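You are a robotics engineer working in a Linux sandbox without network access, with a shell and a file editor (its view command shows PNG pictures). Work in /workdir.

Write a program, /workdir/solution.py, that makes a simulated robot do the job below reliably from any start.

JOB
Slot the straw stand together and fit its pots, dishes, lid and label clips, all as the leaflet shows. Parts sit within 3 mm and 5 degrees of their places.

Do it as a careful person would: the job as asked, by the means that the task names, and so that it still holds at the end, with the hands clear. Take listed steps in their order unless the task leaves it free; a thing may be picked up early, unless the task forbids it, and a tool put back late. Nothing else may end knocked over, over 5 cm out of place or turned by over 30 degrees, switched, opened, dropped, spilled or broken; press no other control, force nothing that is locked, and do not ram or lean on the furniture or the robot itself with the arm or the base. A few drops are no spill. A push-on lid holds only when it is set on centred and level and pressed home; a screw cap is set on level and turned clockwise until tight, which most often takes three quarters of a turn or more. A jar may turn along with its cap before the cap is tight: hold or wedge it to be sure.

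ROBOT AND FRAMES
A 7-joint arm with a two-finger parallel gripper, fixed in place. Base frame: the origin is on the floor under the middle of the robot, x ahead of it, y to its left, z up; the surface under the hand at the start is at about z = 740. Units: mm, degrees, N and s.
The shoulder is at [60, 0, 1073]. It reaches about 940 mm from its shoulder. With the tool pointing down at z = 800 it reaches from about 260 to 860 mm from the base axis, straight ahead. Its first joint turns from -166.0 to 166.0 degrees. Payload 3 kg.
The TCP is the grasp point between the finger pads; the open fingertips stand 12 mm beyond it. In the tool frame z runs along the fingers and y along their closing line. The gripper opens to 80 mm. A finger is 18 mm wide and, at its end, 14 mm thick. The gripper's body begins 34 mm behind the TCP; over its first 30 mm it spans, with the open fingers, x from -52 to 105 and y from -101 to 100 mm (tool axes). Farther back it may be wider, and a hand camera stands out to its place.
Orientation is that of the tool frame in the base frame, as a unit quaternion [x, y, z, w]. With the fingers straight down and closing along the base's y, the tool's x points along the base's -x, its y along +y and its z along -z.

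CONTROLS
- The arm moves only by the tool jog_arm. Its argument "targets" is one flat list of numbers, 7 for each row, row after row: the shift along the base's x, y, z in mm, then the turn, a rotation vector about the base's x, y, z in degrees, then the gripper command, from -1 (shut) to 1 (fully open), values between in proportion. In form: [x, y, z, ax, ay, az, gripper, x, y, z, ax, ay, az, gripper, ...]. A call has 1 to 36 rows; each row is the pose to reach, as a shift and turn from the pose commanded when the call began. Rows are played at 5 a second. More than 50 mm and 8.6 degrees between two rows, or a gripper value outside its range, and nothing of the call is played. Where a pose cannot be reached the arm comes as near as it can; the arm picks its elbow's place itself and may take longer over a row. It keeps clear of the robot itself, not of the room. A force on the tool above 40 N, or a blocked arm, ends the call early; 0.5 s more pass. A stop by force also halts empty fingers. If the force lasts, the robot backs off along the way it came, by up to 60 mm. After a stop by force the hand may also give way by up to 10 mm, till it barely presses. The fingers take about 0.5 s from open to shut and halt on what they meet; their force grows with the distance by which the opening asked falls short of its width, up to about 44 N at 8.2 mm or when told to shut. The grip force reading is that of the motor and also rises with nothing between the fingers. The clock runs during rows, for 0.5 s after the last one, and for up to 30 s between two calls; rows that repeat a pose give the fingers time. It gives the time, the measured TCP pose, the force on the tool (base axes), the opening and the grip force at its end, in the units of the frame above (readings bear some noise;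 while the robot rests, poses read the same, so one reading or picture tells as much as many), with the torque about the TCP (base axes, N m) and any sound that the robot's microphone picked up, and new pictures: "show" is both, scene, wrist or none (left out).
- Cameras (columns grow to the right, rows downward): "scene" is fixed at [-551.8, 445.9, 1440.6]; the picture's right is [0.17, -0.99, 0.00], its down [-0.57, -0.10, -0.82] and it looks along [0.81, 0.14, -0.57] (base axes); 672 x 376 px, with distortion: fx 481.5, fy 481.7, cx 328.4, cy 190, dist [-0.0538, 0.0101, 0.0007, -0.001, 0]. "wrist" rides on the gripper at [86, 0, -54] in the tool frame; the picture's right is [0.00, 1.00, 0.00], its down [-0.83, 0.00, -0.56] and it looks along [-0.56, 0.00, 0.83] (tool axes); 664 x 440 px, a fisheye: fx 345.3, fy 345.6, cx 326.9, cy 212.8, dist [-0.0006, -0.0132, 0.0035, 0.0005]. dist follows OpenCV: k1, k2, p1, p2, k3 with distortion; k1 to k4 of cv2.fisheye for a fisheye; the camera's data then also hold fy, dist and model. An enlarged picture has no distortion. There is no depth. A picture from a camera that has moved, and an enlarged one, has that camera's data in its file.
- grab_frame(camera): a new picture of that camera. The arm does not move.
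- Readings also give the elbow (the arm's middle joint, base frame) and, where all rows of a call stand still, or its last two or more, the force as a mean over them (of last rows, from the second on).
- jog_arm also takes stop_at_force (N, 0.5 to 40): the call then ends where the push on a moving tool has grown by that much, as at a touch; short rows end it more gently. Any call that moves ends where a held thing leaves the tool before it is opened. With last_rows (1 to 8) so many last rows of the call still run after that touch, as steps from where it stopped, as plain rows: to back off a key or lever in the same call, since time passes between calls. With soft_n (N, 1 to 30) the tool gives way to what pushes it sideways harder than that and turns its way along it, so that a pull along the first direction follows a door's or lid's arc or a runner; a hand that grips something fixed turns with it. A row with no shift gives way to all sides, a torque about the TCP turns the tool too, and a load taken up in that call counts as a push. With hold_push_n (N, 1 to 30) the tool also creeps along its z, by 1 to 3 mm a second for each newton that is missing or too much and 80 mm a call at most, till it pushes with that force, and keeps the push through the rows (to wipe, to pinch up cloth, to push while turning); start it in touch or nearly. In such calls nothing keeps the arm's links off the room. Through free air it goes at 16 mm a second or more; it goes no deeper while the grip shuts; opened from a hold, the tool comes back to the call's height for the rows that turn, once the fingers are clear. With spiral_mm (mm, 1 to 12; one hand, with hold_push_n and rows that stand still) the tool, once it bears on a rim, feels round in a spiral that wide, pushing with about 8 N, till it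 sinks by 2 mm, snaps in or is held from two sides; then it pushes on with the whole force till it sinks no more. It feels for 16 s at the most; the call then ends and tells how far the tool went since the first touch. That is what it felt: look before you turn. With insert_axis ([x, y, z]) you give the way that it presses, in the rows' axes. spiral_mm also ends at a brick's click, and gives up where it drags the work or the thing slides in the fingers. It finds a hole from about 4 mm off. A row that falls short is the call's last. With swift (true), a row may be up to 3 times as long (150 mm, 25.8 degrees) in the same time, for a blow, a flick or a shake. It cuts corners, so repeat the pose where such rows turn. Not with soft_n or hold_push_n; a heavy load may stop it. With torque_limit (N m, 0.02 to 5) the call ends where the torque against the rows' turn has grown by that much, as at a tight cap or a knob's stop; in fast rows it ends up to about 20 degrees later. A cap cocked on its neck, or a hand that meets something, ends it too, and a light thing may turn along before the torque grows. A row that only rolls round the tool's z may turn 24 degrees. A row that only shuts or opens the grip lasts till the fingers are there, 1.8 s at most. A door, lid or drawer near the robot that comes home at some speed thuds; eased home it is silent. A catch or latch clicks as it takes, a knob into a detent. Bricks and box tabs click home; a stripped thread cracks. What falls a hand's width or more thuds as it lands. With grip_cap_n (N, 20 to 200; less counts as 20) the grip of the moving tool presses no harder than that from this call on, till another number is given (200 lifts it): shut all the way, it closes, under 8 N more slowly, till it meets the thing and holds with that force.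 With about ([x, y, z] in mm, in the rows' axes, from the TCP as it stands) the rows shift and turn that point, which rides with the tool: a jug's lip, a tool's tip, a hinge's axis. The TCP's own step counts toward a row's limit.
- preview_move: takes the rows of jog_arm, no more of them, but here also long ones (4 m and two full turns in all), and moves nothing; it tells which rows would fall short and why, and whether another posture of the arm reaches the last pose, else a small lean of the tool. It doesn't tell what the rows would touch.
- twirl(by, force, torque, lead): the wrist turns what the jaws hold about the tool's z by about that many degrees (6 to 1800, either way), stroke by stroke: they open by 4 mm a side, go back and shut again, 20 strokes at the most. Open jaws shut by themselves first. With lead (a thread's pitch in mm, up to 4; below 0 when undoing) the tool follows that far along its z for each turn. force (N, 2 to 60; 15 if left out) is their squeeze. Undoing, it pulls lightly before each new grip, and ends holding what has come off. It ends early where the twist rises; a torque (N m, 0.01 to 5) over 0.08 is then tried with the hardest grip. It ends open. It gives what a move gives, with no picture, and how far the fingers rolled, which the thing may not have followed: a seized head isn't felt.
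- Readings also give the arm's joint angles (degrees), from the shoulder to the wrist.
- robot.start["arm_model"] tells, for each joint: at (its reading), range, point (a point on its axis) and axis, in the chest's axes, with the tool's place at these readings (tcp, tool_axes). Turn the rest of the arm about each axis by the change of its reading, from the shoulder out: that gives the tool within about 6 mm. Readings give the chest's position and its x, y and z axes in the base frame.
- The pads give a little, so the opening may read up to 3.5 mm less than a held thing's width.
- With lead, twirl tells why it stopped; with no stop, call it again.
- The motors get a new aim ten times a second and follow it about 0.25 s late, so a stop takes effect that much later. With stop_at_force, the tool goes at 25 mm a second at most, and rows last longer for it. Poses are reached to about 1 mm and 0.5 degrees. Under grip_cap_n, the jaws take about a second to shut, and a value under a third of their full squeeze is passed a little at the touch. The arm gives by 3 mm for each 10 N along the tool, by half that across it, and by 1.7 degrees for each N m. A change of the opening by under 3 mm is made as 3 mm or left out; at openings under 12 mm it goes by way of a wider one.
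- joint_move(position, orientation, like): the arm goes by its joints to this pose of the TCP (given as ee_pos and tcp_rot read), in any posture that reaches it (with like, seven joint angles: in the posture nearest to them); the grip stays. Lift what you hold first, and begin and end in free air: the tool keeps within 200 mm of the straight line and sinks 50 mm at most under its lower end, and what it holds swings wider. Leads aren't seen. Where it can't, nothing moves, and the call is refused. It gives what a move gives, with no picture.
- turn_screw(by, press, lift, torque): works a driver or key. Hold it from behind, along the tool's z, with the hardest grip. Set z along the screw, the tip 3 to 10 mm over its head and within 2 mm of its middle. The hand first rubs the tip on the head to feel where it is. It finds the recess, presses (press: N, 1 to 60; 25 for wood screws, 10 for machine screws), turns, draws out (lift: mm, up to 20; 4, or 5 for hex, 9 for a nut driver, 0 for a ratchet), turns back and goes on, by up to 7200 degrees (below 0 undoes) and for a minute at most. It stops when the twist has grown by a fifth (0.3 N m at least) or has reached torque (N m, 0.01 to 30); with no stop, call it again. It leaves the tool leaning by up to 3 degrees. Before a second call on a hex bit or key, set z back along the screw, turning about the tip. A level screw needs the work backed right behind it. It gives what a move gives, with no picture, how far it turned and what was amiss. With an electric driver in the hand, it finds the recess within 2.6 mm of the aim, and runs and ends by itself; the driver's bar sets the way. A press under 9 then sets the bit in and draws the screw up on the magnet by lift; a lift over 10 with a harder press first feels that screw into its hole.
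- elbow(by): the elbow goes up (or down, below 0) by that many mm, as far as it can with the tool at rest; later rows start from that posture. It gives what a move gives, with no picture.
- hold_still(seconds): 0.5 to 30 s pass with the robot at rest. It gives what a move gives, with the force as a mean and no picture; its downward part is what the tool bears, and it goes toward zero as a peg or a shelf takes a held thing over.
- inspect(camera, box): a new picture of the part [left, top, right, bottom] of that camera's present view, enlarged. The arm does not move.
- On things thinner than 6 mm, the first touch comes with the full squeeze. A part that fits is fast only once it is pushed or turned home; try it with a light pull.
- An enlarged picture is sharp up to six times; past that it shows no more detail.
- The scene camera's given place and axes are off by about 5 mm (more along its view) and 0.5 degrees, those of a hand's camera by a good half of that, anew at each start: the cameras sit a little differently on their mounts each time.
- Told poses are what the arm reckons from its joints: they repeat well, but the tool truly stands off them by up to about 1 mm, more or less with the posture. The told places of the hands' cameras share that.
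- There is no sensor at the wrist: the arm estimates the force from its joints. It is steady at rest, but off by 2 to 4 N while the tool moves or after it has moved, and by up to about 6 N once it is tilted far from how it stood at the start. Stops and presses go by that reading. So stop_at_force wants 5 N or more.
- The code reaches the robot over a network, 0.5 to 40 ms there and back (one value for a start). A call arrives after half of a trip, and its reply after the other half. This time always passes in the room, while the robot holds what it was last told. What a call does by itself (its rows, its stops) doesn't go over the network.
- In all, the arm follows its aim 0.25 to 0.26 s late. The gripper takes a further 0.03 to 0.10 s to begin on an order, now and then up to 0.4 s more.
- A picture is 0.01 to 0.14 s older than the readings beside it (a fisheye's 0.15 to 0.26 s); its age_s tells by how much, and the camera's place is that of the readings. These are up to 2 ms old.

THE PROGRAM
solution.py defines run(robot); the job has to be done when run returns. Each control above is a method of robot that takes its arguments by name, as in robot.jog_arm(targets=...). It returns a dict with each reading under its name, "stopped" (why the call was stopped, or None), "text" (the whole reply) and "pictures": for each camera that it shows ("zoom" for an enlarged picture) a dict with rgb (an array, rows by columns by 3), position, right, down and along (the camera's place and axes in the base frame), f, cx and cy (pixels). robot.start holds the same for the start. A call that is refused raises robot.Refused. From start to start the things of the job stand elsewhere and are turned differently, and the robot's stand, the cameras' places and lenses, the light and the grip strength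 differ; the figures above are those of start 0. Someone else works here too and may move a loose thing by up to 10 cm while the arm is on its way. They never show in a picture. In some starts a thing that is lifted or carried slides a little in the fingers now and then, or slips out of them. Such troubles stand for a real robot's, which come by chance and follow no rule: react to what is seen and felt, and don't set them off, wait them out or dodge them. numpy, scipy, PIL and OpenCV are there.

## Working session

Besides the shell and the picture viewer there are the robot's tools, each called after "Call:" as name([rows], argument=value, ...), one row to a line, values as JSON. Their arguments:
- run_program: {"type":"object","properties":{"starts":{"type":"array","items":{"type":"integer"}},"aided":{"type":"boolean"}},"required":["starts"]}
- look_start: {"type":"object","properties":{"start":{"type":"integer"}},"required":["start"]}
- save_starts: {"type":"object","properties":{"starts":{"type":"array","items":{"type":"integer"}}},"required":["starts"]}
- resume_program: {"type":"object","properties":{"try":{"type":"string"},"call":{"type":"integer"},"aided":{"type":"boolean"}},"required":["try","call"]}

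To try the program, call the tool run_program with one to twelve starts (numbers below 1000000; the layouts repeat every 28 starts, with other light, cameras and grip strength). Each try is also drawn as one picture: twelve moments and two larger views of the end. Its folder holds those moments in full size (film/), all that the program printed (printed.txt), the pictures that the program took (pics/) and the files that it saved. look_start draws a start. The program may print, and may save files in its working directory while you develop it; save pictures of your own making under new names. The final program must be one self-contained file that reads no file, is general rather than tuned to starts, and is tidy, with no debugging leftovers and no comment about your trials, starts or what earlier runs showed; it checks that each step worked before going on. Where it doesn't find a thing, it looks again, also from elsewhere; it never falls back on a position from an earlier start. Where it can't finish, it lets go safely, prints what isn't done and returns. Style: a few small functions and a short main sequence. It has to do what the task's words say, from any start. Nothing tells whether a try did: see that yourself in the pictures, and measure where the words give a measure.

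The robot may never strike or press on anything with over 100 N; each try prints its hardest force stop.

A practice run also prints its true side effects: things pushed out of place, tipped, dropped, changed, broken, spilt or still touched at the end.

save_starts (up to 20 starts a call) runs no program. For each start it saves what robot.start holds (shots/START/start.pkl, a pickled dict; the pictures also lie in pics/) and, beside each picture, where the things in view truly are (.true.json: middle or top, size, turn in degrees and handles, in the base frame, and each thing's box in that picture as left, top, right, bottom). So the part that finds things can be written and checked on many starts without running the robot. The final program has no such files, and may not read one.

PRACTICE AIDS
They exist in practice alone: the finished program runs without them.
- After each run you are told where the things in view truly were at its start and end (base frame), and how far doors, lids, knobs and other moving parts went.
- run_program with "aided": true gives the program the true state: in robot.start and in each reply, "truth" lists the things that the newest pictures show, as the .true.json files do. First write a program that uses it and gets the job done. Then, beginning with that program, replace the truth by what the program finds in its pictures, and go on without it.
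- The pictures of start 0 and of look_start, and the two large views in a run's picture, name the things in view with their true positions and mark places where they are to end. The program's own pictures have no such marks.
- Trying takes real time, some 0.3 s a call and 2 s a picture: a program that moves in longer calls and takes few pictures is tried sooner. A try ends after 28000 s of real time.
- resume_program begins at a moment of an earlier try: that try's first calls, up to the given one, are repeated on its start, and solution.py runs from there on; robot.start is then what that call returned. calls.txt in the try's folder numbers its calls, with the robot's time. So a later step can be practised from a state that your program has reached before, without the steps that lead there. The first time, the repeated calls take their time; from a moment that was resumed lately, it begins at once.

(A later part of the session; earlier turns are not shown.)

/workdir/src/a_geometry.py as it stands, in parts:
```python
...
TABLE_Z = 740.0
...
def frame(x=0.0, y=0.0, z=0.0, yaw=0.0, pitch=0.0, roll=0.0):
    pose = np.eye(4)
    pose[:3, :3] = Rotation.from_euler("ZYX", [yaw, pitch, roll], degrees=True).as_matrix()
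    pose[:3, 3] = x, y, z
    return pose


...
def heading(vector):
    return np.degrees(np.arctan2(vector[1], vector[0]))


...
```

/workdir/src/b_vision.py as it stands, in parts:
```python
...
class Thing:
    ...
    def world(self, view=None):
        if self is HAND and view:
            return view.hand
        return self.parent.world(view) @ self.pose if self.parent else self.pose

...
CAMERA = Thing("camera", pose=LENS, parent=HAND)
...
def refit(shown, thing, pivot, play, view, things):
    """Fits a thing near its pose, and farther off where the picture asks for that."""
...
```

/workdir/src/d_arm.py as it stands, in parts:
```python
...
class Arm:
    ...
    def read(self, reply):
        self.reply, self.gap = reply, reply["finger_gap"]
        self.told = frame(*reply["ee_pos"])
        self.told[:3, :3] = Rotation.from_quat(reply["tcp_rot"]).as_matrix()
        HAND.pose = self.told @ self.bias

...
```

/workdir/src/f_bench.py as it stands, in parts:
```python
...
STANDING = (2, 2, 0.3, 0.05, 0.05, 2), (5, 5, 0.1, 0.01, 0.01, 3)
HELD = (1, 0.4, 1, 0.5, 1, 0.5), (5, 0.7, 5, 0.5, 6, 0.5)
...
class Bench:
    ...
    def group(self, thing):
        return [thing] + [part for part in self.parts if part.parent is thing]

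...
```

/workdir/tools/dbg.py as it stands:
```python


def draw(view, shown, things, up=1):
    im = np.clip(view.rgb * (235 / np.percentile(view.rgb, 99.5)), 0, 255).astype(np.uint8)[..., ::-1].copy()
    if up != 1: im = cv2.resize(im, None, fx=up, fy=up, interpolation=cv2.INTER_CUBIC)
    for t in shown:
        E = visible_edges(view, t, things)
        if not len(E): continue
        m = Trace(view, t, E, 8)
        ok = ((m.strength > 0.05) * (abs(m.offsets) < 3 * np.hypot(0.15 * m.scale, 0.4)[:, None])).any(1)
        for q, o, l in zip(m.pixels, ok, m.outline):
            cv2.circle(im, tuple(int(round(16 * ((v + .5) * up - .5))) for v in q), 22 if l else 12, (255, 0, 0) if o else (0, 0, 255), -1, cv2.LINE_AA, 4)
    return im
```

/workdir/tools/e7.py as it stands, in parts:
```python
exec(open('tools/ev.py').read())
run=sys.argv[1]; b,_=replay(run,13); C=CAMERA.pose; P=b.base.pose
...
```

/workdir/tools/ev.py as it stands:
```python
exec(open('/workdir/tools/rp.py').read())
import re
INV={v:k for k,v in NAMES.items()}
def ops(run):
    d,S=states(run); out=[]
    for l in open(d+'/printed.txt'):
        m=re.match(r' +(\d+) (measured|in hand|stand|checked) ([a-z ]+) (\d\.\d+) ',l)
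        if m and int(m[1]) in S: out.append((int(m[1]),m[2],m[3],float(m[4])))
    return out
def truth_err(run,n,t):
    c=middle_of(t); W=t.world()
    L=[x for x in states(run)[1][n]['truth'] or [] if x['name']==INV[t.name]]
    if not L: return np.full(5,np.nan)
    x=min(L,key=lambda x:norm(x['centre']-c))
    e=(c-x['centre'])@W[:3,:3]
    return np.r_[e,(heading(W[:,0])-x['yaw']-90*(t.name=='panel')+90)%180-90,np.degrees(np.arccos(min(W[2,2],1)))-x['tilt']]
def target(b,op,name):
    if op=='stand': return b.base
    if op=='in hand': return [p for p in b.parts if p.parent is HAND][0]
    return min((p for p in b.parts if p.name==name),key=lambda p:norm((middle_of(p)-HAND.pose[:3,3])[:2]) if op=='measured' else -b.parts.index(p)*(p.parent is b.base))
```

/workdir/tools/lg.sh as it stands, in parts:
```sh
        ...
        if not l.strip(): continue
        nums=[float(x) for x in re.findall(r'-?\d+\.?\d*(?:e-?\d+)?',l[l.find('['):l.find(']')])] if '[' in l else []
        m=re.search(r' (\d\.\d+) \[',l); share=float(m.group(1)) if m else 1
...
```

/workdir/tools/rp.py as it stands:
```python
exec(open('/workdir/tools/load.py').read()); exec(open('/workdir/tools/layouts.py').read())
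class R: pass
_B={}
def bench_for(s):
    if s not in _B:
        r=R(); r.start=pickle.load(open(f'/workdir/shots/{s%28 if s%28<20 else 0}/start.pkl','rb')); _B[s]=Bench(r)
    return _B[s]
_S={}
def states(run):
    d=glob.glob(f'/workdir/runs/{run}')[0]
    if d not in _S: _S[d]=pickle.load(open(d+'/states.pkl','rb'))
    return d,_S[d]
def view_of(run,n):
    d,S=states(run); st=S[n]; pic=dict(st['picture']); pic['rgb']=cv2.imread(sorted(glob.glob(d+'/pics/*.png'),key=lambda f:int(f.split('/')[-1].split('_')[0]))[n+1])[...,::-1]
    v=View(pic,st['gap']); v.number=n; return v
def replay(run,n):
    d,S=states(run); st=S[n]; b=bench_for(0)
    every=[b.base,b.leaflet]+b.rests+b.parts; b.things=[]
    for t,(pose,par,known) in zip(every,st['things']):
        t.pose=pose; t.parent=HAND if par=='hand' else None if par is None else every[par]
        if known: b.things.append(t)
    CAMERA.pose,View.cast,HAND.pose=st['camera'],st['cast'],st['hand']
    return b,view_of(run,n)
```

```bash
cd /workdir; tools/lg.sh 016_start{30,32,33,34,63,39,41} | grep -v "^real\|refresh \|search" | cut -c1-150; sed -n '50,57p' runs/016_start28/calls.txt | tr '\n' ';'; echo; sed -n '161,167p' runs/016_start36/calls.txt| tr '\n' ';'; echo; sed -n '88,94p' runs/016_start40/calls.txt| tr '\n' ';'
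```

```text
----- 016_start30
 == panel plan_next 0.0 8 0.0 [18. 0. 73.] 0 [731. 69. 821. 160. 0. 0.] [505. 44. 821. -4. 0. -0.]
 15 in hand panel 0.97 [-1.92 0.02 -0.36 -0.01 -0.51 0.05] t=123
 == panel plan_next 0.0 8 0.0 [18. 0. 73.] 0 [704. 61. 821. 168. 0. 0.] [515. 54. 821. -13. 0. 0.]
 25 in hand panel 0.99 [-1.81 0.02 0.93 -0.27 0.12 -0.11] t=200
 == tall board plan_next 0.0 8 0.0 [ 40. 0. 112.] 0 [721. 16. 860. 117. 0. 0.] [469. 50. 870. -99. -0. -0.]
 lowered [-0.94 0.21 40.76 0.22 -0.33 -0.05] F [-0.6, 0.9, 1.3] gap 8.0 j [47, 2, 3, 143, -2, 35, 100] stopped in row 19:
 lowered [ 0.07 0.84 40.8 -0.18 0.16 -0.24] F [-1.0, -1.0, 0.3] gap 8.0 j [46, 2, 3, 142, -2, 36, 100] stopped in row 19:
 lowered [ 0.43 0.25 42.39 0.06 0.3 0.11] F [1.4, -0.6, 0.5] gap 8.0 j [46, 2, 4, 143, 0, 35, 98] stopped in row 18:
tall board: it does not go in
 == tall board plan_next 0.0 8 0.0 [ 40. 0. 112.] 0 [669. 44. 852. -74. 0. 0.] [469. 50. 870. -99. 0. -0.]
 lowered [ 0.58 0.61 42.85 0.07 0.34 0.06] F [0.9, -1.6, -0.5] gap 8.0 j [43, 2, 7, 143, 0, 35, 99] stopped in row 18:
 == dish plan_next 4.7 40 -20.0 [ 0. 0. 48.] 0 [781. 37. 788. -11. 0. -20.] [555. 48. 806. 172. 0. -20.]
 refreshed board rest [0. 0. 0.]
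 == lid plan_next 1.5 17.4 0.0 [ 0. 0. 28.] 0 [524. 15. 768. 45. -0. -0.] [549. 40. 824. 181. -0. -0.]
 lowered [ 0.31 1.21 2.07 0.34 0.24 -0.01] F [1.1, -0.7, 2.0] gap 16.8 j [54, 25, -13, 127, 11, 29, -190] stopped in row 18:
 == green clip plan_next 0.0 14.6 0.0 [ 0. 0. 28.] 0 [696. 50. 768. -58. -0. 0.] [465. 40. 894. 91. 0. 0.]
 == yellow clip plan_next 0.3 14.6 -5.0 [ 0. 0. 28.] 0 [790. 82. 768. -15. 0. -5.] [470. 50. 894. 81. 0. -5.]
 84 stand base 0.68 [0.47 0.2 0.38 0.45] t=679
----- 016_start32
 == panel plan_next 0.0 8 0.0 [18. 0. 73.] 0 [703. 70. 821. 157. 0. 0.] [669. 43. 821. 135. -0. 0.]
 TRUTH panel held off [ -0. 1. -15.] at [534.0, 452.0, 933.0] yaw -92.0 tilt 4 believed 4 pic 15
 TRUTH panel held off [ 0. -1. -16.] at [535.0, 453.0, 804.0] yaw -92.0 tilt 3 believed 4 pic 16
 16 in hand panel 0.91 [ 0.21 0.02 16.06 -0.17 -0.55 -0.11] t=121
 == medium board plan_next 7.0 8 0.0 [40. 0. 63.] 26 [761. 18. 811. 101. 0. 0.] [620. 42. 821. 46. 0. 0.]
 TRUTH medium board held off [ 2. -0. -4.] at [522.0, 452.0, 932.0] yaw -92.0 tilt 4 believed 0 pic 36
 36 in hand medium board 1.00 [ 4.44 -0.22 4.98 0.05 4.86 0.2 ] t=279
 lowered [-0.53 0.14 26.07 0.22 -0.08 -0.23] F [-1.7, -0.4, -1.3] gap 7.3 j [47, 29, -5, 115, 12, 33, -55]
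 == dish plan_next 4.7 40 -20.0 [ 0. 0. 48.] 0 [619. 7. 788. -61. -0. -20.] [665. 48. 806. -51. -0. -20.]
 55 measured dish 1.00 [ 1.65 -1.15 -0.1 -0. -0. 0.11] t=417
 refreshed panel rest [0. 0. 0.]
 == lid plan_next 1.5 17.4 0.0 [ 0. 0. 28.] 0 [585. 17. 768. 63. 0. 0.] [666. 48. 824. -51. -0. -0.]
 67 in hand lid 0.93 [ 0.3 -0.06 0.33 1.16 0.82 -2.06] t=510
 69 checked lid 0.86 [-1.02 0.91 -0.8 -1.97 0.06 1.35] t=526
 == yellow clip plan_next 0.0 14.6 0.0 [ 0. 0. 28.] 0 [448. 59. 768. 50. 0. 0.] [665. 38. 894. 50. 0. 0.]
----- 016_start33
 == panel plan_next 0.0 8 0.0 [18. 0. 73.] 0 [654. 77. 821. 150. 0. 0.] [588. 52. 821. 172. 0. -0.]
 15 in hand panel 0.95 [-1.97 -0.06 -0.09 -0.09 -0.65 -0.16] t=114
 == panel plan_next 0.0 8 0.0 [18. 0. 73.] 0 [630. 73. 821. 154. 0. 0.] [605. 59. 821. 164. 0. 0.]
 == panel plan_next 2.4 8 -10.0 [36. 0. 84.] 0 [624. 68. 832. 159. 0. -10.] [598. 43. 832. 180. 0. -10.]
 25 in hand panel 0.95 [-5.2 0.02 -0.69 -0.15 -2.32 0.39] t=184
 TRUTH panel held off [ 2. 0. -2.] at [470.0, 386.0, 818.0] yaw -46.0 tilt 7 believed 4 pic 26
 lowered [-4.41 -3.41 7.67 1.65 -1.81 -0.18] F [-1.5, -1.9, 2.6] gap 7.9 j [45, 29, -2, 114, 1, 42, -181] stopped in row 14:
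 == tall board plan_next 0.0 8 0.0 [ 40. 0. 112.] 0 [661. 25. 860. 135. 0. 0.] [617. 47. 869. 86. -0. -0.]
 EVENT call 119 t=223 stopped in row 3: the held thing left the tool; the commanded pose is now the measured one [] [659.7, 276.2, 970.5] gap 0.0
tall board: stopped in row 3: the held thing left the tool; the commanded pose is now the measured one
 TRUTH tall board off [ 7. 0. -111.] at [628.0, 289.0, 808.0] yaw -20.0 tilt 0 believed 0 pic 31
 == tall board plan_next 0.0 8 0.0 [ 40. 0. 112.] 0 [611. 30. 860. -50. 0. -0.] [617. 47. 869. 86. -0. -0.]
 35 measured tall board 0.98 [-0.39 1.64 0.04 -0. 0. 0.01] t=280
 lowered [ 0.6 0.15 59.48 0.28 0.29 -0.25] F [0.5, -2.8, 1.4] gap 7.9 j [60, 22, -13, 111, 8, 47, -91] stopped in row 14:
 == medium board plan_next 7.0 8 0.0 [40. 0. 63.] 26 [626. 21. 811. 138. 0. 0.] [556. 48. 820. 85. 0. 0.]
 lowered [ 0.5 0.64 31.29 -0.17 0.22 0.04] F [-1.9, 0.7, -0.4] gap 7.3 j [62, 22, -14, 125, 10, 34, -93] stopped in row 15:
 lowered [ 0.02 0.18 31.2 0.28 -0.46 0.17] F [0.1, -0.1, 0.7] gap 7.3 j [61, 22, -13, 126, 10, 32, -92] stopped in row 17:
 lowered [ 0.81 -0.2 25.74 0.03 0.2 0.19] F [-0.6, 0.3, 1.9] gap 7.3 j [60, 23, -12, 126, 9, 32, -92]
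 == low board plan_next 2.8 8 0.0 [40. 0. 36.] 0 [592. 18. 784. 142. 0. 0.] [510. 48. 793. 85. -0. 0.]
 == yellow pot plan_next 0.7 40 0.0 [ 0. 0. 99.] 0 [514. 82. 839. -64. -0. -0.] [587. 47. 857. -4. -0. -0.]
 == dish plan_next 4.7 40 -20.0 [ 0. 0. 48.] 0 [440. 7. 788. -35. -0. -20.] [546. 57. 805. -13. -0. -20.]
 63 measured dish 0.98 [ 1.71 -0.64 -0.47 -0. -0.01 -0.3 ] t=483
 == lid plan_next 1.5 17.4 0.0 [ 0. 0. 28.] 0 [431. 63. 768. -63. 0. -0.] [546. 57. 823. -13. -0. -0.]
 73 measured lid 0.96 [ 0.68 0.76 -0.01 -0. -0. 1.63] t=571
 == green clip plan_next 0.0 14.6 0.0 [ 0. 0. 28.] 0 [469. 73. 768. 102. -0. 0.] [629. 55. 894. 78. -0. 0.]
 lowered [ 0.46 -0.28 1.65 0.3 -0.22 0.3 ] F [0.0, -0.8, 1.8] gap 14.9 j [86, 31, -34, 109, 25, 46, -96] stopped in row 12:
 == yellow clip plan_next 0.0 14.6 0.0 [ 0. 0. 28.] 0 [666. 94. 768. -1. -0. -0.] [618. 47. 894. -94. 0. -0.]
----- 016_start34
 == low board plan_next 2.8 8 0.0 [40. 0. 36.] 0 [756. 15. 784. 135. 0. 0.] [561. 31. 794. 108. -0. -0.]
 TRUTH green pot off [-10. -79. 0.] at [160.0, 701.0, 790.0] yaw -162.0 tilt 0 believed 0 pic 43
 refreshed green pot [-17.18 76.97 177.68]
 == lid plan_next 1.5 17.4 0.0 [ 0. 0. 28.] 0 [452. 49. 768. -90. 0. 0.] [565. 39. 824. 10. 0. 0.]
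 69 checked lid 0.77 [-1.65 1.97 -3.58 -0.3 1.12 0.16] t=500
lid: it is not home
 == lid plan_next 1.6 17.4 0.0 [ 0. 0. 28.] 0 [566. 40. 820. 10. 1. 0.] [565. 39. 824. 10. 0. 0.]
 TRUTH lid held off [ 0. -1. 5.] at [495.0, 356.0, 924.0] yaw -41.0 tilt 1 believed 0 pic 72
 72 in hand lid 0.96 [ 2.44 -0.91 -5.02 0.25 -0.34 0.42] t=514
 74 checked lid 0.87 [-0.67 1.24 -1.22 -2.31 2.18 0.87] t=529
 == yellow clip plan_next 0.7 14.6 -10.0 [ 0. 0. 28.] 0 [805. 71. 768. 18. -0. -10.] [665. 34. 894. -75. -0. -10.]
----- 016_start63
 == dish plan_stopover 20.6 3 -35.0 [35.5 3.5 49.5] 0 [875. 31. 790. 26. -0. -35.] [767. 40. 790. 50. 0. -35.]
 == dish plan_next 4.7 40 -20.0 [ 0. 0. 48.] 0 [465. 33. 788. 101. 0. -20.] [594. 36. 806. 14. 0. -20.]
 TRUTH dish off [ -2. -59. 0.] at [490.0, 208.0, 763.0] yaw -136.0 tilt 0 believed 0 pic 57
 57 measured dish 0.32 [ -0.52 -10.09 -0.02 -0.01 -0. -0.11] t=411
dish: it is not where it was
 == yellow clip plan_next 0.0 14.6 0.0 [ 0. 0. 28.] 0 [481. 47. 768. 123. -0. 0.] [699. 31. 894. -71. -0. 0.]
----- 016_start39
 == lid plan_next 1.5 17.4 0.0 [ 0. 0. 28.] 0 [384. 23. 768. -84. 0. 0.] [569. 24. 824. 72. 0. 0.]
 lowered [ 0.16 -0.13 1.59 0.01 0.11 0.13] F [1.2, 1.8, 1.7] gap 16.7 j [70, 38, -46, 120, 43, 40, -101] stopped in row 18:
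 pressed [ 0.36 0.07 -2.31 0.11 -0.13 0.05] F [-0.7, 1.9, 3.0] gap 16.5 j [70, 38, -45, 120, 44, 39, -101] stopped in row 6:
 == yellow clip plan_next 0.0 14.6 0.0 [ 0. 0. 28.] 0 [727. 71. 768. 63. -0. 0.] [678. 29. 894. -23. 0. 0.]
----- 016_start41
 == lid plan_next 1.5 17.4 0.0 [ 0. 0. 28.] 0 [471. 22. 768. 11. 0. -0.] [697. 32. 824. -92. -0. -0.]
 67 checked lid 0.86 [-1.8 0.68 -1.33 -1.83 0.18 -0.3 ] t=560
 == yellow clip plan_next 0.0 14.6 0.0 [ 0. 0. 28.] 0 [463. 49. 768. 112. -0. 0.] [615. 24. 894. 186. 0. -0.]
 77 checked yellow clip 0.97 [-1.62 -0.1 0.18 -0.08 -0.42 -0.06] t=644
50 119.9 s jog_arm;51 121.2 s jog_arm;52 126.1 s jog_arm;53 127.2 s jog_arm;54 128.2 s hold_still;55 128.3 s inspect;56 129.6 s jog_arm;57 131.7 s jog_arm;
161 312.5 s jog_arm;162 313.5 s hold_still;163 313.5 s inspect;164 315.9 s jog_arm;165 317.2 s jog_arm;166 318.7 s jog_arm;167 321.6 s jog_arm;
88 185.4 s hold_still;89 185.5 s inspect;90 187.9 s jog_arm;91 189.2 s jog_arm;92 190.5 s jog_arm;93 191.8 s jog_arm;94 193.9 s jog_arm;
```

View /workdir/runs/016_start28/d020_measured.jpg

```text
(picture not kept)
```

```bash
cd /workdir; cat > tools/e8.py <<'E'
exec(open('tools/ev.py').read())
# relative error (believed - true) of the held part vs the stand, in the stand's frame, as used at the lowering
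for run in sys.argv[2:]:
    d,S=states(run); last=None
    for l in open(d+'/printed.txt'):
        m=re.match(r' +(\d+) in hand ([a-z ]+) (\d\.\d+) ',l)
        if m: last=int(m[1]),m[2]
        if 'lowered' in l and sys.argv[1] in last[1]:
            n=last[0]; b,v=replay(run,n); t=target(b,'in hand',last[1])
            s=refit([t],t,inv(t.pose),HELD,v,b.things); b.base.pose=frame(*b.base.pose[:2,3],TABLE_Z,heading(b.base.pose[:,0])); s2=refit(b.group(b.base),b.base,np.eye(4),STANDING,v,b.things)
            e=truth_err(run,n,t); eb=truth_err(run,n,b.base); R=b.base.pose[:3,:3].T@t.world()[:3,:3]
            print(run[4:],n,last[1],'%.2f %.2f'%(s,s2),'rel',(R@e[:3]-eb[:3]).round(1),'yaw %.1f tilt %.1f'%(e[3]-eb[3],e[4]),'cam side',round((inv(b.base.pose)@CAMERA.world(v))[0,3]),'h',re.findall(r'-?\d+\.?\d*',l)[2])
E
python3 tools/e8.py "tall" 016_start{30,32,33,34,63,36,39,41} 014_start{29,31,35,43} | cut -c1-120; python3 tools/e8.py "medium" 016_start{33,32} 014_start29
```

```text
start30 31 tall board 1.00 0.95 rel [ 0.2  1.1 -0. ] yaw -0.5 tilt 0.2 cam side 128 h 40.76
start30 32 tall board 1.00 0.91 rel [-0.3  0.9  0.1] yaw 0.0 tilt 0.6 cam side 128 h 40.8
start30 33 tall board 0.98 0.92 rel [-0.3  1.3  0. ] yaw -0.1 tilt -0.2 cam side 129 h 42.39
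start30 38 tall board 1.00 0.97 rel [-0.6  0.6 -0.3] yaw -0.1 tilt 0.8 cam side 127 h 42.85
start30 39 tall board 1.00 0.97 rel [-0.5  0.8 -0.3] yaw -0.1 tilt 0.9 cam side 127 h 0.34
start32 32 tall board 0.99 0.96 rel [ 0.1 -0.6  0.2] yaw 0.2 tilt 0.0 cam side 129 h -0.15
start33 37 tall board 1.00 0.88 rel [-0.6 -0.7 -0.2] yaw 0.1 tilt -1.0 cam side 132 h 59.48
start33 38 tall board 1.00 0.88 rel [-0.9 -0.4 -0.9] yaw 0.1 tilt 0.0 cam side 130 h 0.11
start34 31 tall board 1.00 0.97 rel [ 0.8 -0.  -0.1] yaw -0.1 tilt -1.0 cam side -126 h 0.26
start63 34 tall board 1.00 0.97 rel [-0.6  0.1 -0. ] yaw -0.2 tilt 0.7 cam side -130 h -0.46
start36 31 tall board 1.00 0.98 rel [ 0.   1.  -0.1] yaw 0.9 tilt 0.0 cam side 130 h -0.36
start39 31 tall board 1.00 0.84 rel [-0.5 -0.1 -0.2] yaw 0.2 tilt 0.4 cam side 128 h 0.98
start41 31 tall board 1.00 0.86 rel [-0.7 -1.   0. ] yaw -0.8 tilt 0.3 cam side 129 h 0.12
start29 31 tall board 1.00 0.89 rel [-0.8  0.3 -0.7] yaw -0.3 tilt 0.4 cam side 130 h -0.32
start31 31 tall board 1.00 0.95 rel [-0.5 -0.4 -0.1] yaw 0.2 tilt 0.0 cam side 125 h 0.21
start35 31 tall board 1.00 0.86 rel [ 0.8 -0.5  0.8] yaw -0.0 tilt -0.5 cam side -124 h 0.2
start43 31 tall board 1.00 0.93 rel [-1.  -0.7  0.6] yaw -0.0 tilt 0.0 cam side -131 h 0.4
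start33 43 medium board 1.00 0.95 rel [0.  0.1 0.6] yaw -0.3 tilt 1.0 cam side 131 h 31.29
start33 44 medium board 1.00 0.94 rel [ 0.4 -0.7  0.3] yaw 0.1 tilt -0.1 cam side 131 h 31.2
start33 45 medium board 0.99 0.91 rel [ 0.5 -0.9  1. ] yaw 0.2 tilt 1.0 cam side 131 h 25.74
start32 37 medium board 1.00 0.91 rel [ 0.2 -0.5 -1.3] yaw 0.8 tilt -0.8 cam side 135 h 26.07
start29 36 medium board 1.00 0.95 rel [-0.  -0.3  0.8] yaw -0.2 tilt 0.0 cam side 133 h 30.59
start29 37 medium board 0.99 0.99 rel [-0.3 -0.1  0.7] yaw 0.0 tilt 0.0 cam side 134 h 25.65
```

```bash
cd /workdir && ls && wc -l src/*.py && cat tools/mk.sh tools/mkdev.sh && cat src/a_geometry.py
```

```text
__pycache__
pics
runs
shots
solution.py
src
start0
tools
  211 src/a_geometry.py
  210 src/b_vision.py
   87 src/c_search.py
  137 src/d_arm.py
  114 src/e_plan.py
  230 src/f_bench.py
  245 src/g_work.py
 1234 total
#!/bin/bash
cd /workdir; cat src/*.py "$@" > solution.py; python3 -m py_compile solution.py
#!/bin/bash
cd /workdir; tools/mk.sh tools/dbg.py tools/dev.py "$@"
"""Builds the straw stand as its leaflet shows. Units: mm and degrees; poses are 4x4 matrices."""
from collections import namedtuple
from contextlib import contextmanager
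from functools import lru_cache
from itertools import product

import cv2
import numpy as np
from numpy.linalg import inv, norm
from scipy.spatial import ConvexHull
from scipy.spatial.distance import cdist
from scipy.spatial.transform import Rotation

TABLE_Z = 740.0
RANDOM = np.random.default_rng(1)


class Mishap(Exception):
    """A step did not go as it should."""


class Lost(Mishap):
    """A thing is not where it was thought to be."""

    def __init__(self, thing, message):
        super().__init__(message)
        self.thing = thing


# ---------------------------------------------------------------- poses and shapes

def frame(x=0.0, y=0.0, z=0.0, yaw=0.0, pitch=0.0, roll=0.0):
    pose = np.eye(4)
    pose[:3, :3] = Rotation.from_euler("ZYX", [yaw, pitch, roll], degrees=True).as_matrix()
    pose[:3, 3] = x, y, z
    return pose


def nudge(steps):
    """The pose(s) of a shift and a rotation vector."""
    rows = np.array(steps, float).reshape(-1, 6)
    poses = np.tile(np.eye(4), (len(rows), 1, 1))
    poses[:, :3, :3] = Rotation.from_rotvec(rows[:, 3:], degrees=True).as_matrix()
    poses[:, :3, 3] = rows[:, :3]
    return poses.reshape(np.shape(steps)[:-1] + (4, 4))


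def difference(start, end):
    """The shift and the rotation vector that lead from one pose to another."""
    turn = Rotation.from_matrix(end[:3, :3] @ start[:3, :3].T).as_rotvec(degrees=True)
    return np.r_[end[:3, 3] - start[:3, 3], turn]


def rotate(pose, vectors):
    return vectors @ np.swapaxes(pose[..., :3, :3], -1, -2)


def apply(pose, points):
    return rotate(pose, points) + pose[..., None, :3, 3]


def unit(vectors):
    return vectors / (norm(vectors, axis=-1, keepdims=True) + 1e-12)


def heading(vector):
    return np.degrees(np.arctan2(vector[1], vector[0]))


def box(xs, ys, zs):
    return np.array(list(product(xs, ys, zs)), float)


def slab(outline, half):
    """An outline in x and z, given a thickness in y."""
    return np.array([(x, y, z) for x, z in outline for y in (-half, half)], float)


class Shape:
    """A union of convex solids, with points along its edges; bevel is their radius outside sharp."""

    def __init__(self, solids, bevel=0.0, sharp=(0, 0), spacing=3.0):
        self.solids, self.corners = solids, np.vstack(solids)
        self.middle = (self.corners.min(0) + self.corners.max(0)) / 2
        self.radius = norm(self.corners - self.middle, axis=1).max()
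        hulls = [ConvexHull(solid) for solid in solids]
        faces = [np.unique(hull.equations.round(6), axis=0) for hull in hulls]
        self.planes = np.array([np.resize(f, (max(map(len, faces)), 4)) for f in faces])
        edges = [row for hull in hulls for row in edge_points(hull, spacing)]
        edges += [row for row in edge_points(ConvexHull(self.corners), spacing) if row[2] @ row[3] > 0.85]
        edges = np.array(edges)
        bare = np.all([self.distance(edges[:, 0] + 0.1 * edges[:, k]) > 0.04 for k in (2, 3)], 0)
        self.edges = edges[bare & (self.distance(edges[:, 0]) < 0.1)]
        self.bevel = bevel * (abs(self.edges[:, 0, :2]) >= sharp).any(1, keepdims=True)

    def seen_from(self, eye):
        """The edge points in sight, their directions, and the way out of the outline (0 at a crease)."""
        point, along, first, second = np.swapaxes(self.edges, 0, 1)
        ray, outward = unit(point - eye), unit(first + second)
        facing = np.array([(first * ray).sum(1), (second * ray).sum(1)]) < 0
        bend = (first * second).sum(1, keepdims=True)
        outline = facing[0] != facing[1]
        keep = (outline | (facing.all(0) & (bend[:, 0] < 0.85))) & (abs((along * ray).sum(1)) < 0.97)
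        keep[keep] = ~self.hides(eye, (point + 0.3 * outward)[keep])
        grazing = unit(np.cross(along, ray))
        grazing *= np.sign((grazing * outward).sum(1, keepdims=True)) * outline[:, None]
        rounding = np.where(outline[:, None], grazing, outward) - (first + second) / (1 + bend)
        return np.stack([point + self.bevel * rounding, along, grazing], 1)[keep]

    def distance(self, points):
        """About how far the points are outside the shape."""
        return (self.planes[..., :3] @ points.T + self.planes[..., 3:]).max(1).min(0)

    def hides(self, eye, points):
        """Which points lie behind the shape as seen from the eye."""
        hidden = norm(np.cross(unit(points - eye), self.middle - eye), axis=1) < self.radius
        rays = points[hidden] - eye
        slope = self.planes[..., :3] @ rays.T + 1e-9
        crossing = -(self.planes[..., :3] @ eye + self.planes[..., 3])[..., None] / slope
        enter = np.where(slope < 0, crossing, 0).max(1)
        leave = np.where(slope > 0, crossing, 1).min(1)
        hidden[hidden] = (enter < np.minimum(leave, 1 - 1 / norm(rays, axis=1))).any(0)
        return hidden


def edge_points(hull, spacing):
    """Yields point, direction and both face normals along the edges of a convex solid."""
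    for face, (corners, neighbours) in enumerate(zip(hull.simplices, hull.neighbors)):
        for k, other in enumerate(neighbours):
            first, second = hull.equations[[face, other], :3]
            start, end = hull.points[np.delete(corners, k)]
            if other > face and first @ second < 0.995:
                count = int(norm(end - start) / spacing + 0.3)
                for share in (np.arange(count) + 0.5) / max(count, 1):
                    yield start + share * (end - start), unit(end - start), first, second


@lru_cache(maxsize=None)
def merged(*shapes_and_poses):
    """One shape made of several, each given with its pose as a tuple."""
    return Shape([apply(np.reshape(pose, (4, 4)), solid) for shape, pose in shapes_and_poses for solid in shape.solids])


def base_shape():
    lands = [[(-108, 8), (-108, 18), (-89.7, 18), (-88.3, 16), (-88.3, 8)],
             [(-79.7, 8), (-79.7, 16), (-78.3, 18), (-5.7, 18), (-4.3, 16), (-4.3, 8)]]
    solids = [slab(land, 67.4) * (side, 1, 1) for land in lands for side in (1, -1)]
    solids += [box((-108, 108), (67.4 * side, 78 * side), (8, 18)) for side in (1, -1)]
    return Shape(solids + [box((-108, 108), (-78, 78), (0, 8))], 1.3, sharp=(100, 72))


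def panel_shape():
    teeth = [[(-67, 28), (-67, 44.2), (-65.2, 46), (-60.1, 46), (-58.3, 44.2), (-58.3, 28)],
             [(-49.7, 28), (-49.7, 44.2), (-47.9, 46), (-14.1, 76), (-12.3, 74.2), (-12.3, 28)],
             [(-3.7, 43), (-3.7, 74.2), (-1.9, 76), (47.9, 100), (49.7, 98.2), (49.7, 43)],
             [(58.3, 55), (58.3, 98.2), (60.1, 100), (65.2, 100), (67, 98.2), (67, 55)]]
    steps = [box((x, 67), (-4, 4), zs) for x, zs in ((-67, (0, 28)), (-12.3, (28, 43)), (49.7, (43, 55)))]
    return Shape([slab(tooth, 4) for tooth in teeth] + steps)


def board_shape(height, slot):
    teeth = [slab([(a, slot), (a, 1.8), (a + 1.8, 0), (b - 1.8, 0), (b, 1.8), (b, slot)], 4)
             for a, b in ((-102, -88.3), (-79.7, -4.3), (4.3, 79.7), (88.3, 102))]
    return Shape(teeth + [box((-102, 102), (-4, 4), (slot, height))])


def tub_shape(width, height, radius, bevel):
    """An open, slightly tapered box with round corners and a wall of 3 mm."""
    def ring(inset, z):
        low = 1 - z / height
        half, round_by = np.array([37 - 1.3 * low, width / 2 - 2.1 * low]) - inset, max(radius - 1.8 * low - inset, 1)
        return np.array([(*(half - round_by) * signs + round_by * np.array([np.cos(angle), np.sin(angle)]), z)
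                         for k, signs in enumerate(((1, 1), (-1, 1), (-1, -1), (1, -1)))
                         for angle in np.radians(90 * k + np.arange(0, 91, 30))])
    rings = np.array([ring(inset, z) for inset in (0, 3) for z in (0, height)])
    walls = [rings[:, [k - 1, k]].reshape(-1, 3) for k in range(16)]
    return Shape(walls + [np.vstack([ring(1, 0), ring(1, 3)])], bevel)


def lid_shape():
    circle = [(np.cos(angle), np.sin(angle)) for angle in np.radians(np.arange(0, 360, 22.5))]
    knob = [np.array([(r * c, r * s, z) for z in zs for c, s in circle]) for r, zs in ((7, (12, 20)), (8.6, (20, 29)))]
    return Shape([box((-33, 33), (-13.6, 13.6), (0, 8)), box((-36.8, 36.8), (-18, 18), (8, 12))] + knob, 1.0)


def clip_shape():
    legs = [box((-30.7, 30.7), (4.2 * side, 7.3 * side), (0, 12)) for side in (1, -1)]
    return Shape(legs + [box((-30.7, 30.7), (-7.3, 7.3), (12, 34))])


def rest_shape():
    bars = [box((33.5 * side, 49.5 * side), ys, (8, 22)) for side in (1, -1)
            for ys in ((-73, -56.5), (-47.5, -4.5), (4.5, 47.5), (56.5, 73))]
    return Shape(bars + [box((-65, 65), (-75, 75), (0, 8))], 0.8)


def leaflet_shape():
    return Shape([slab([(-66, 0), (-64, 0), (66, 265), (68, 265)], 210)], spacing=6.0)


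@lru_cache(maxsize=None)
def hand_shape(gap, with_camera=False):
    """The gripper in the tool's frame."""
    finger = [box((-9, 9), (0, 14.5), (-6, 12)),
              np.vstack([box((-9, 9), (7, 15.5), [-6]), box((-10.5, 10.5), (17, 26), [-22])]),
              box((-10.5, 10.5), (11, 26), (-22, -34))]
    body = [box((-21, 21), (-101, 101), (-34, -115)), box((-45, 45), (-45, 45), (-90, -260)),
            box((-52, -29), (-22, 22), (-45, -82))]
    camera = [box((72, 106), (-15, 15), (-48, -85)), box((20, 90), (-6, 6), (-68, -100))]
    fingers = [(solid + (0, gap / 2, 0)) * (1, side, 1) for solid in finger for side in (1, -1)]
    return Shape(fingers + body + camera * with_camera, spacing=4.0)
```

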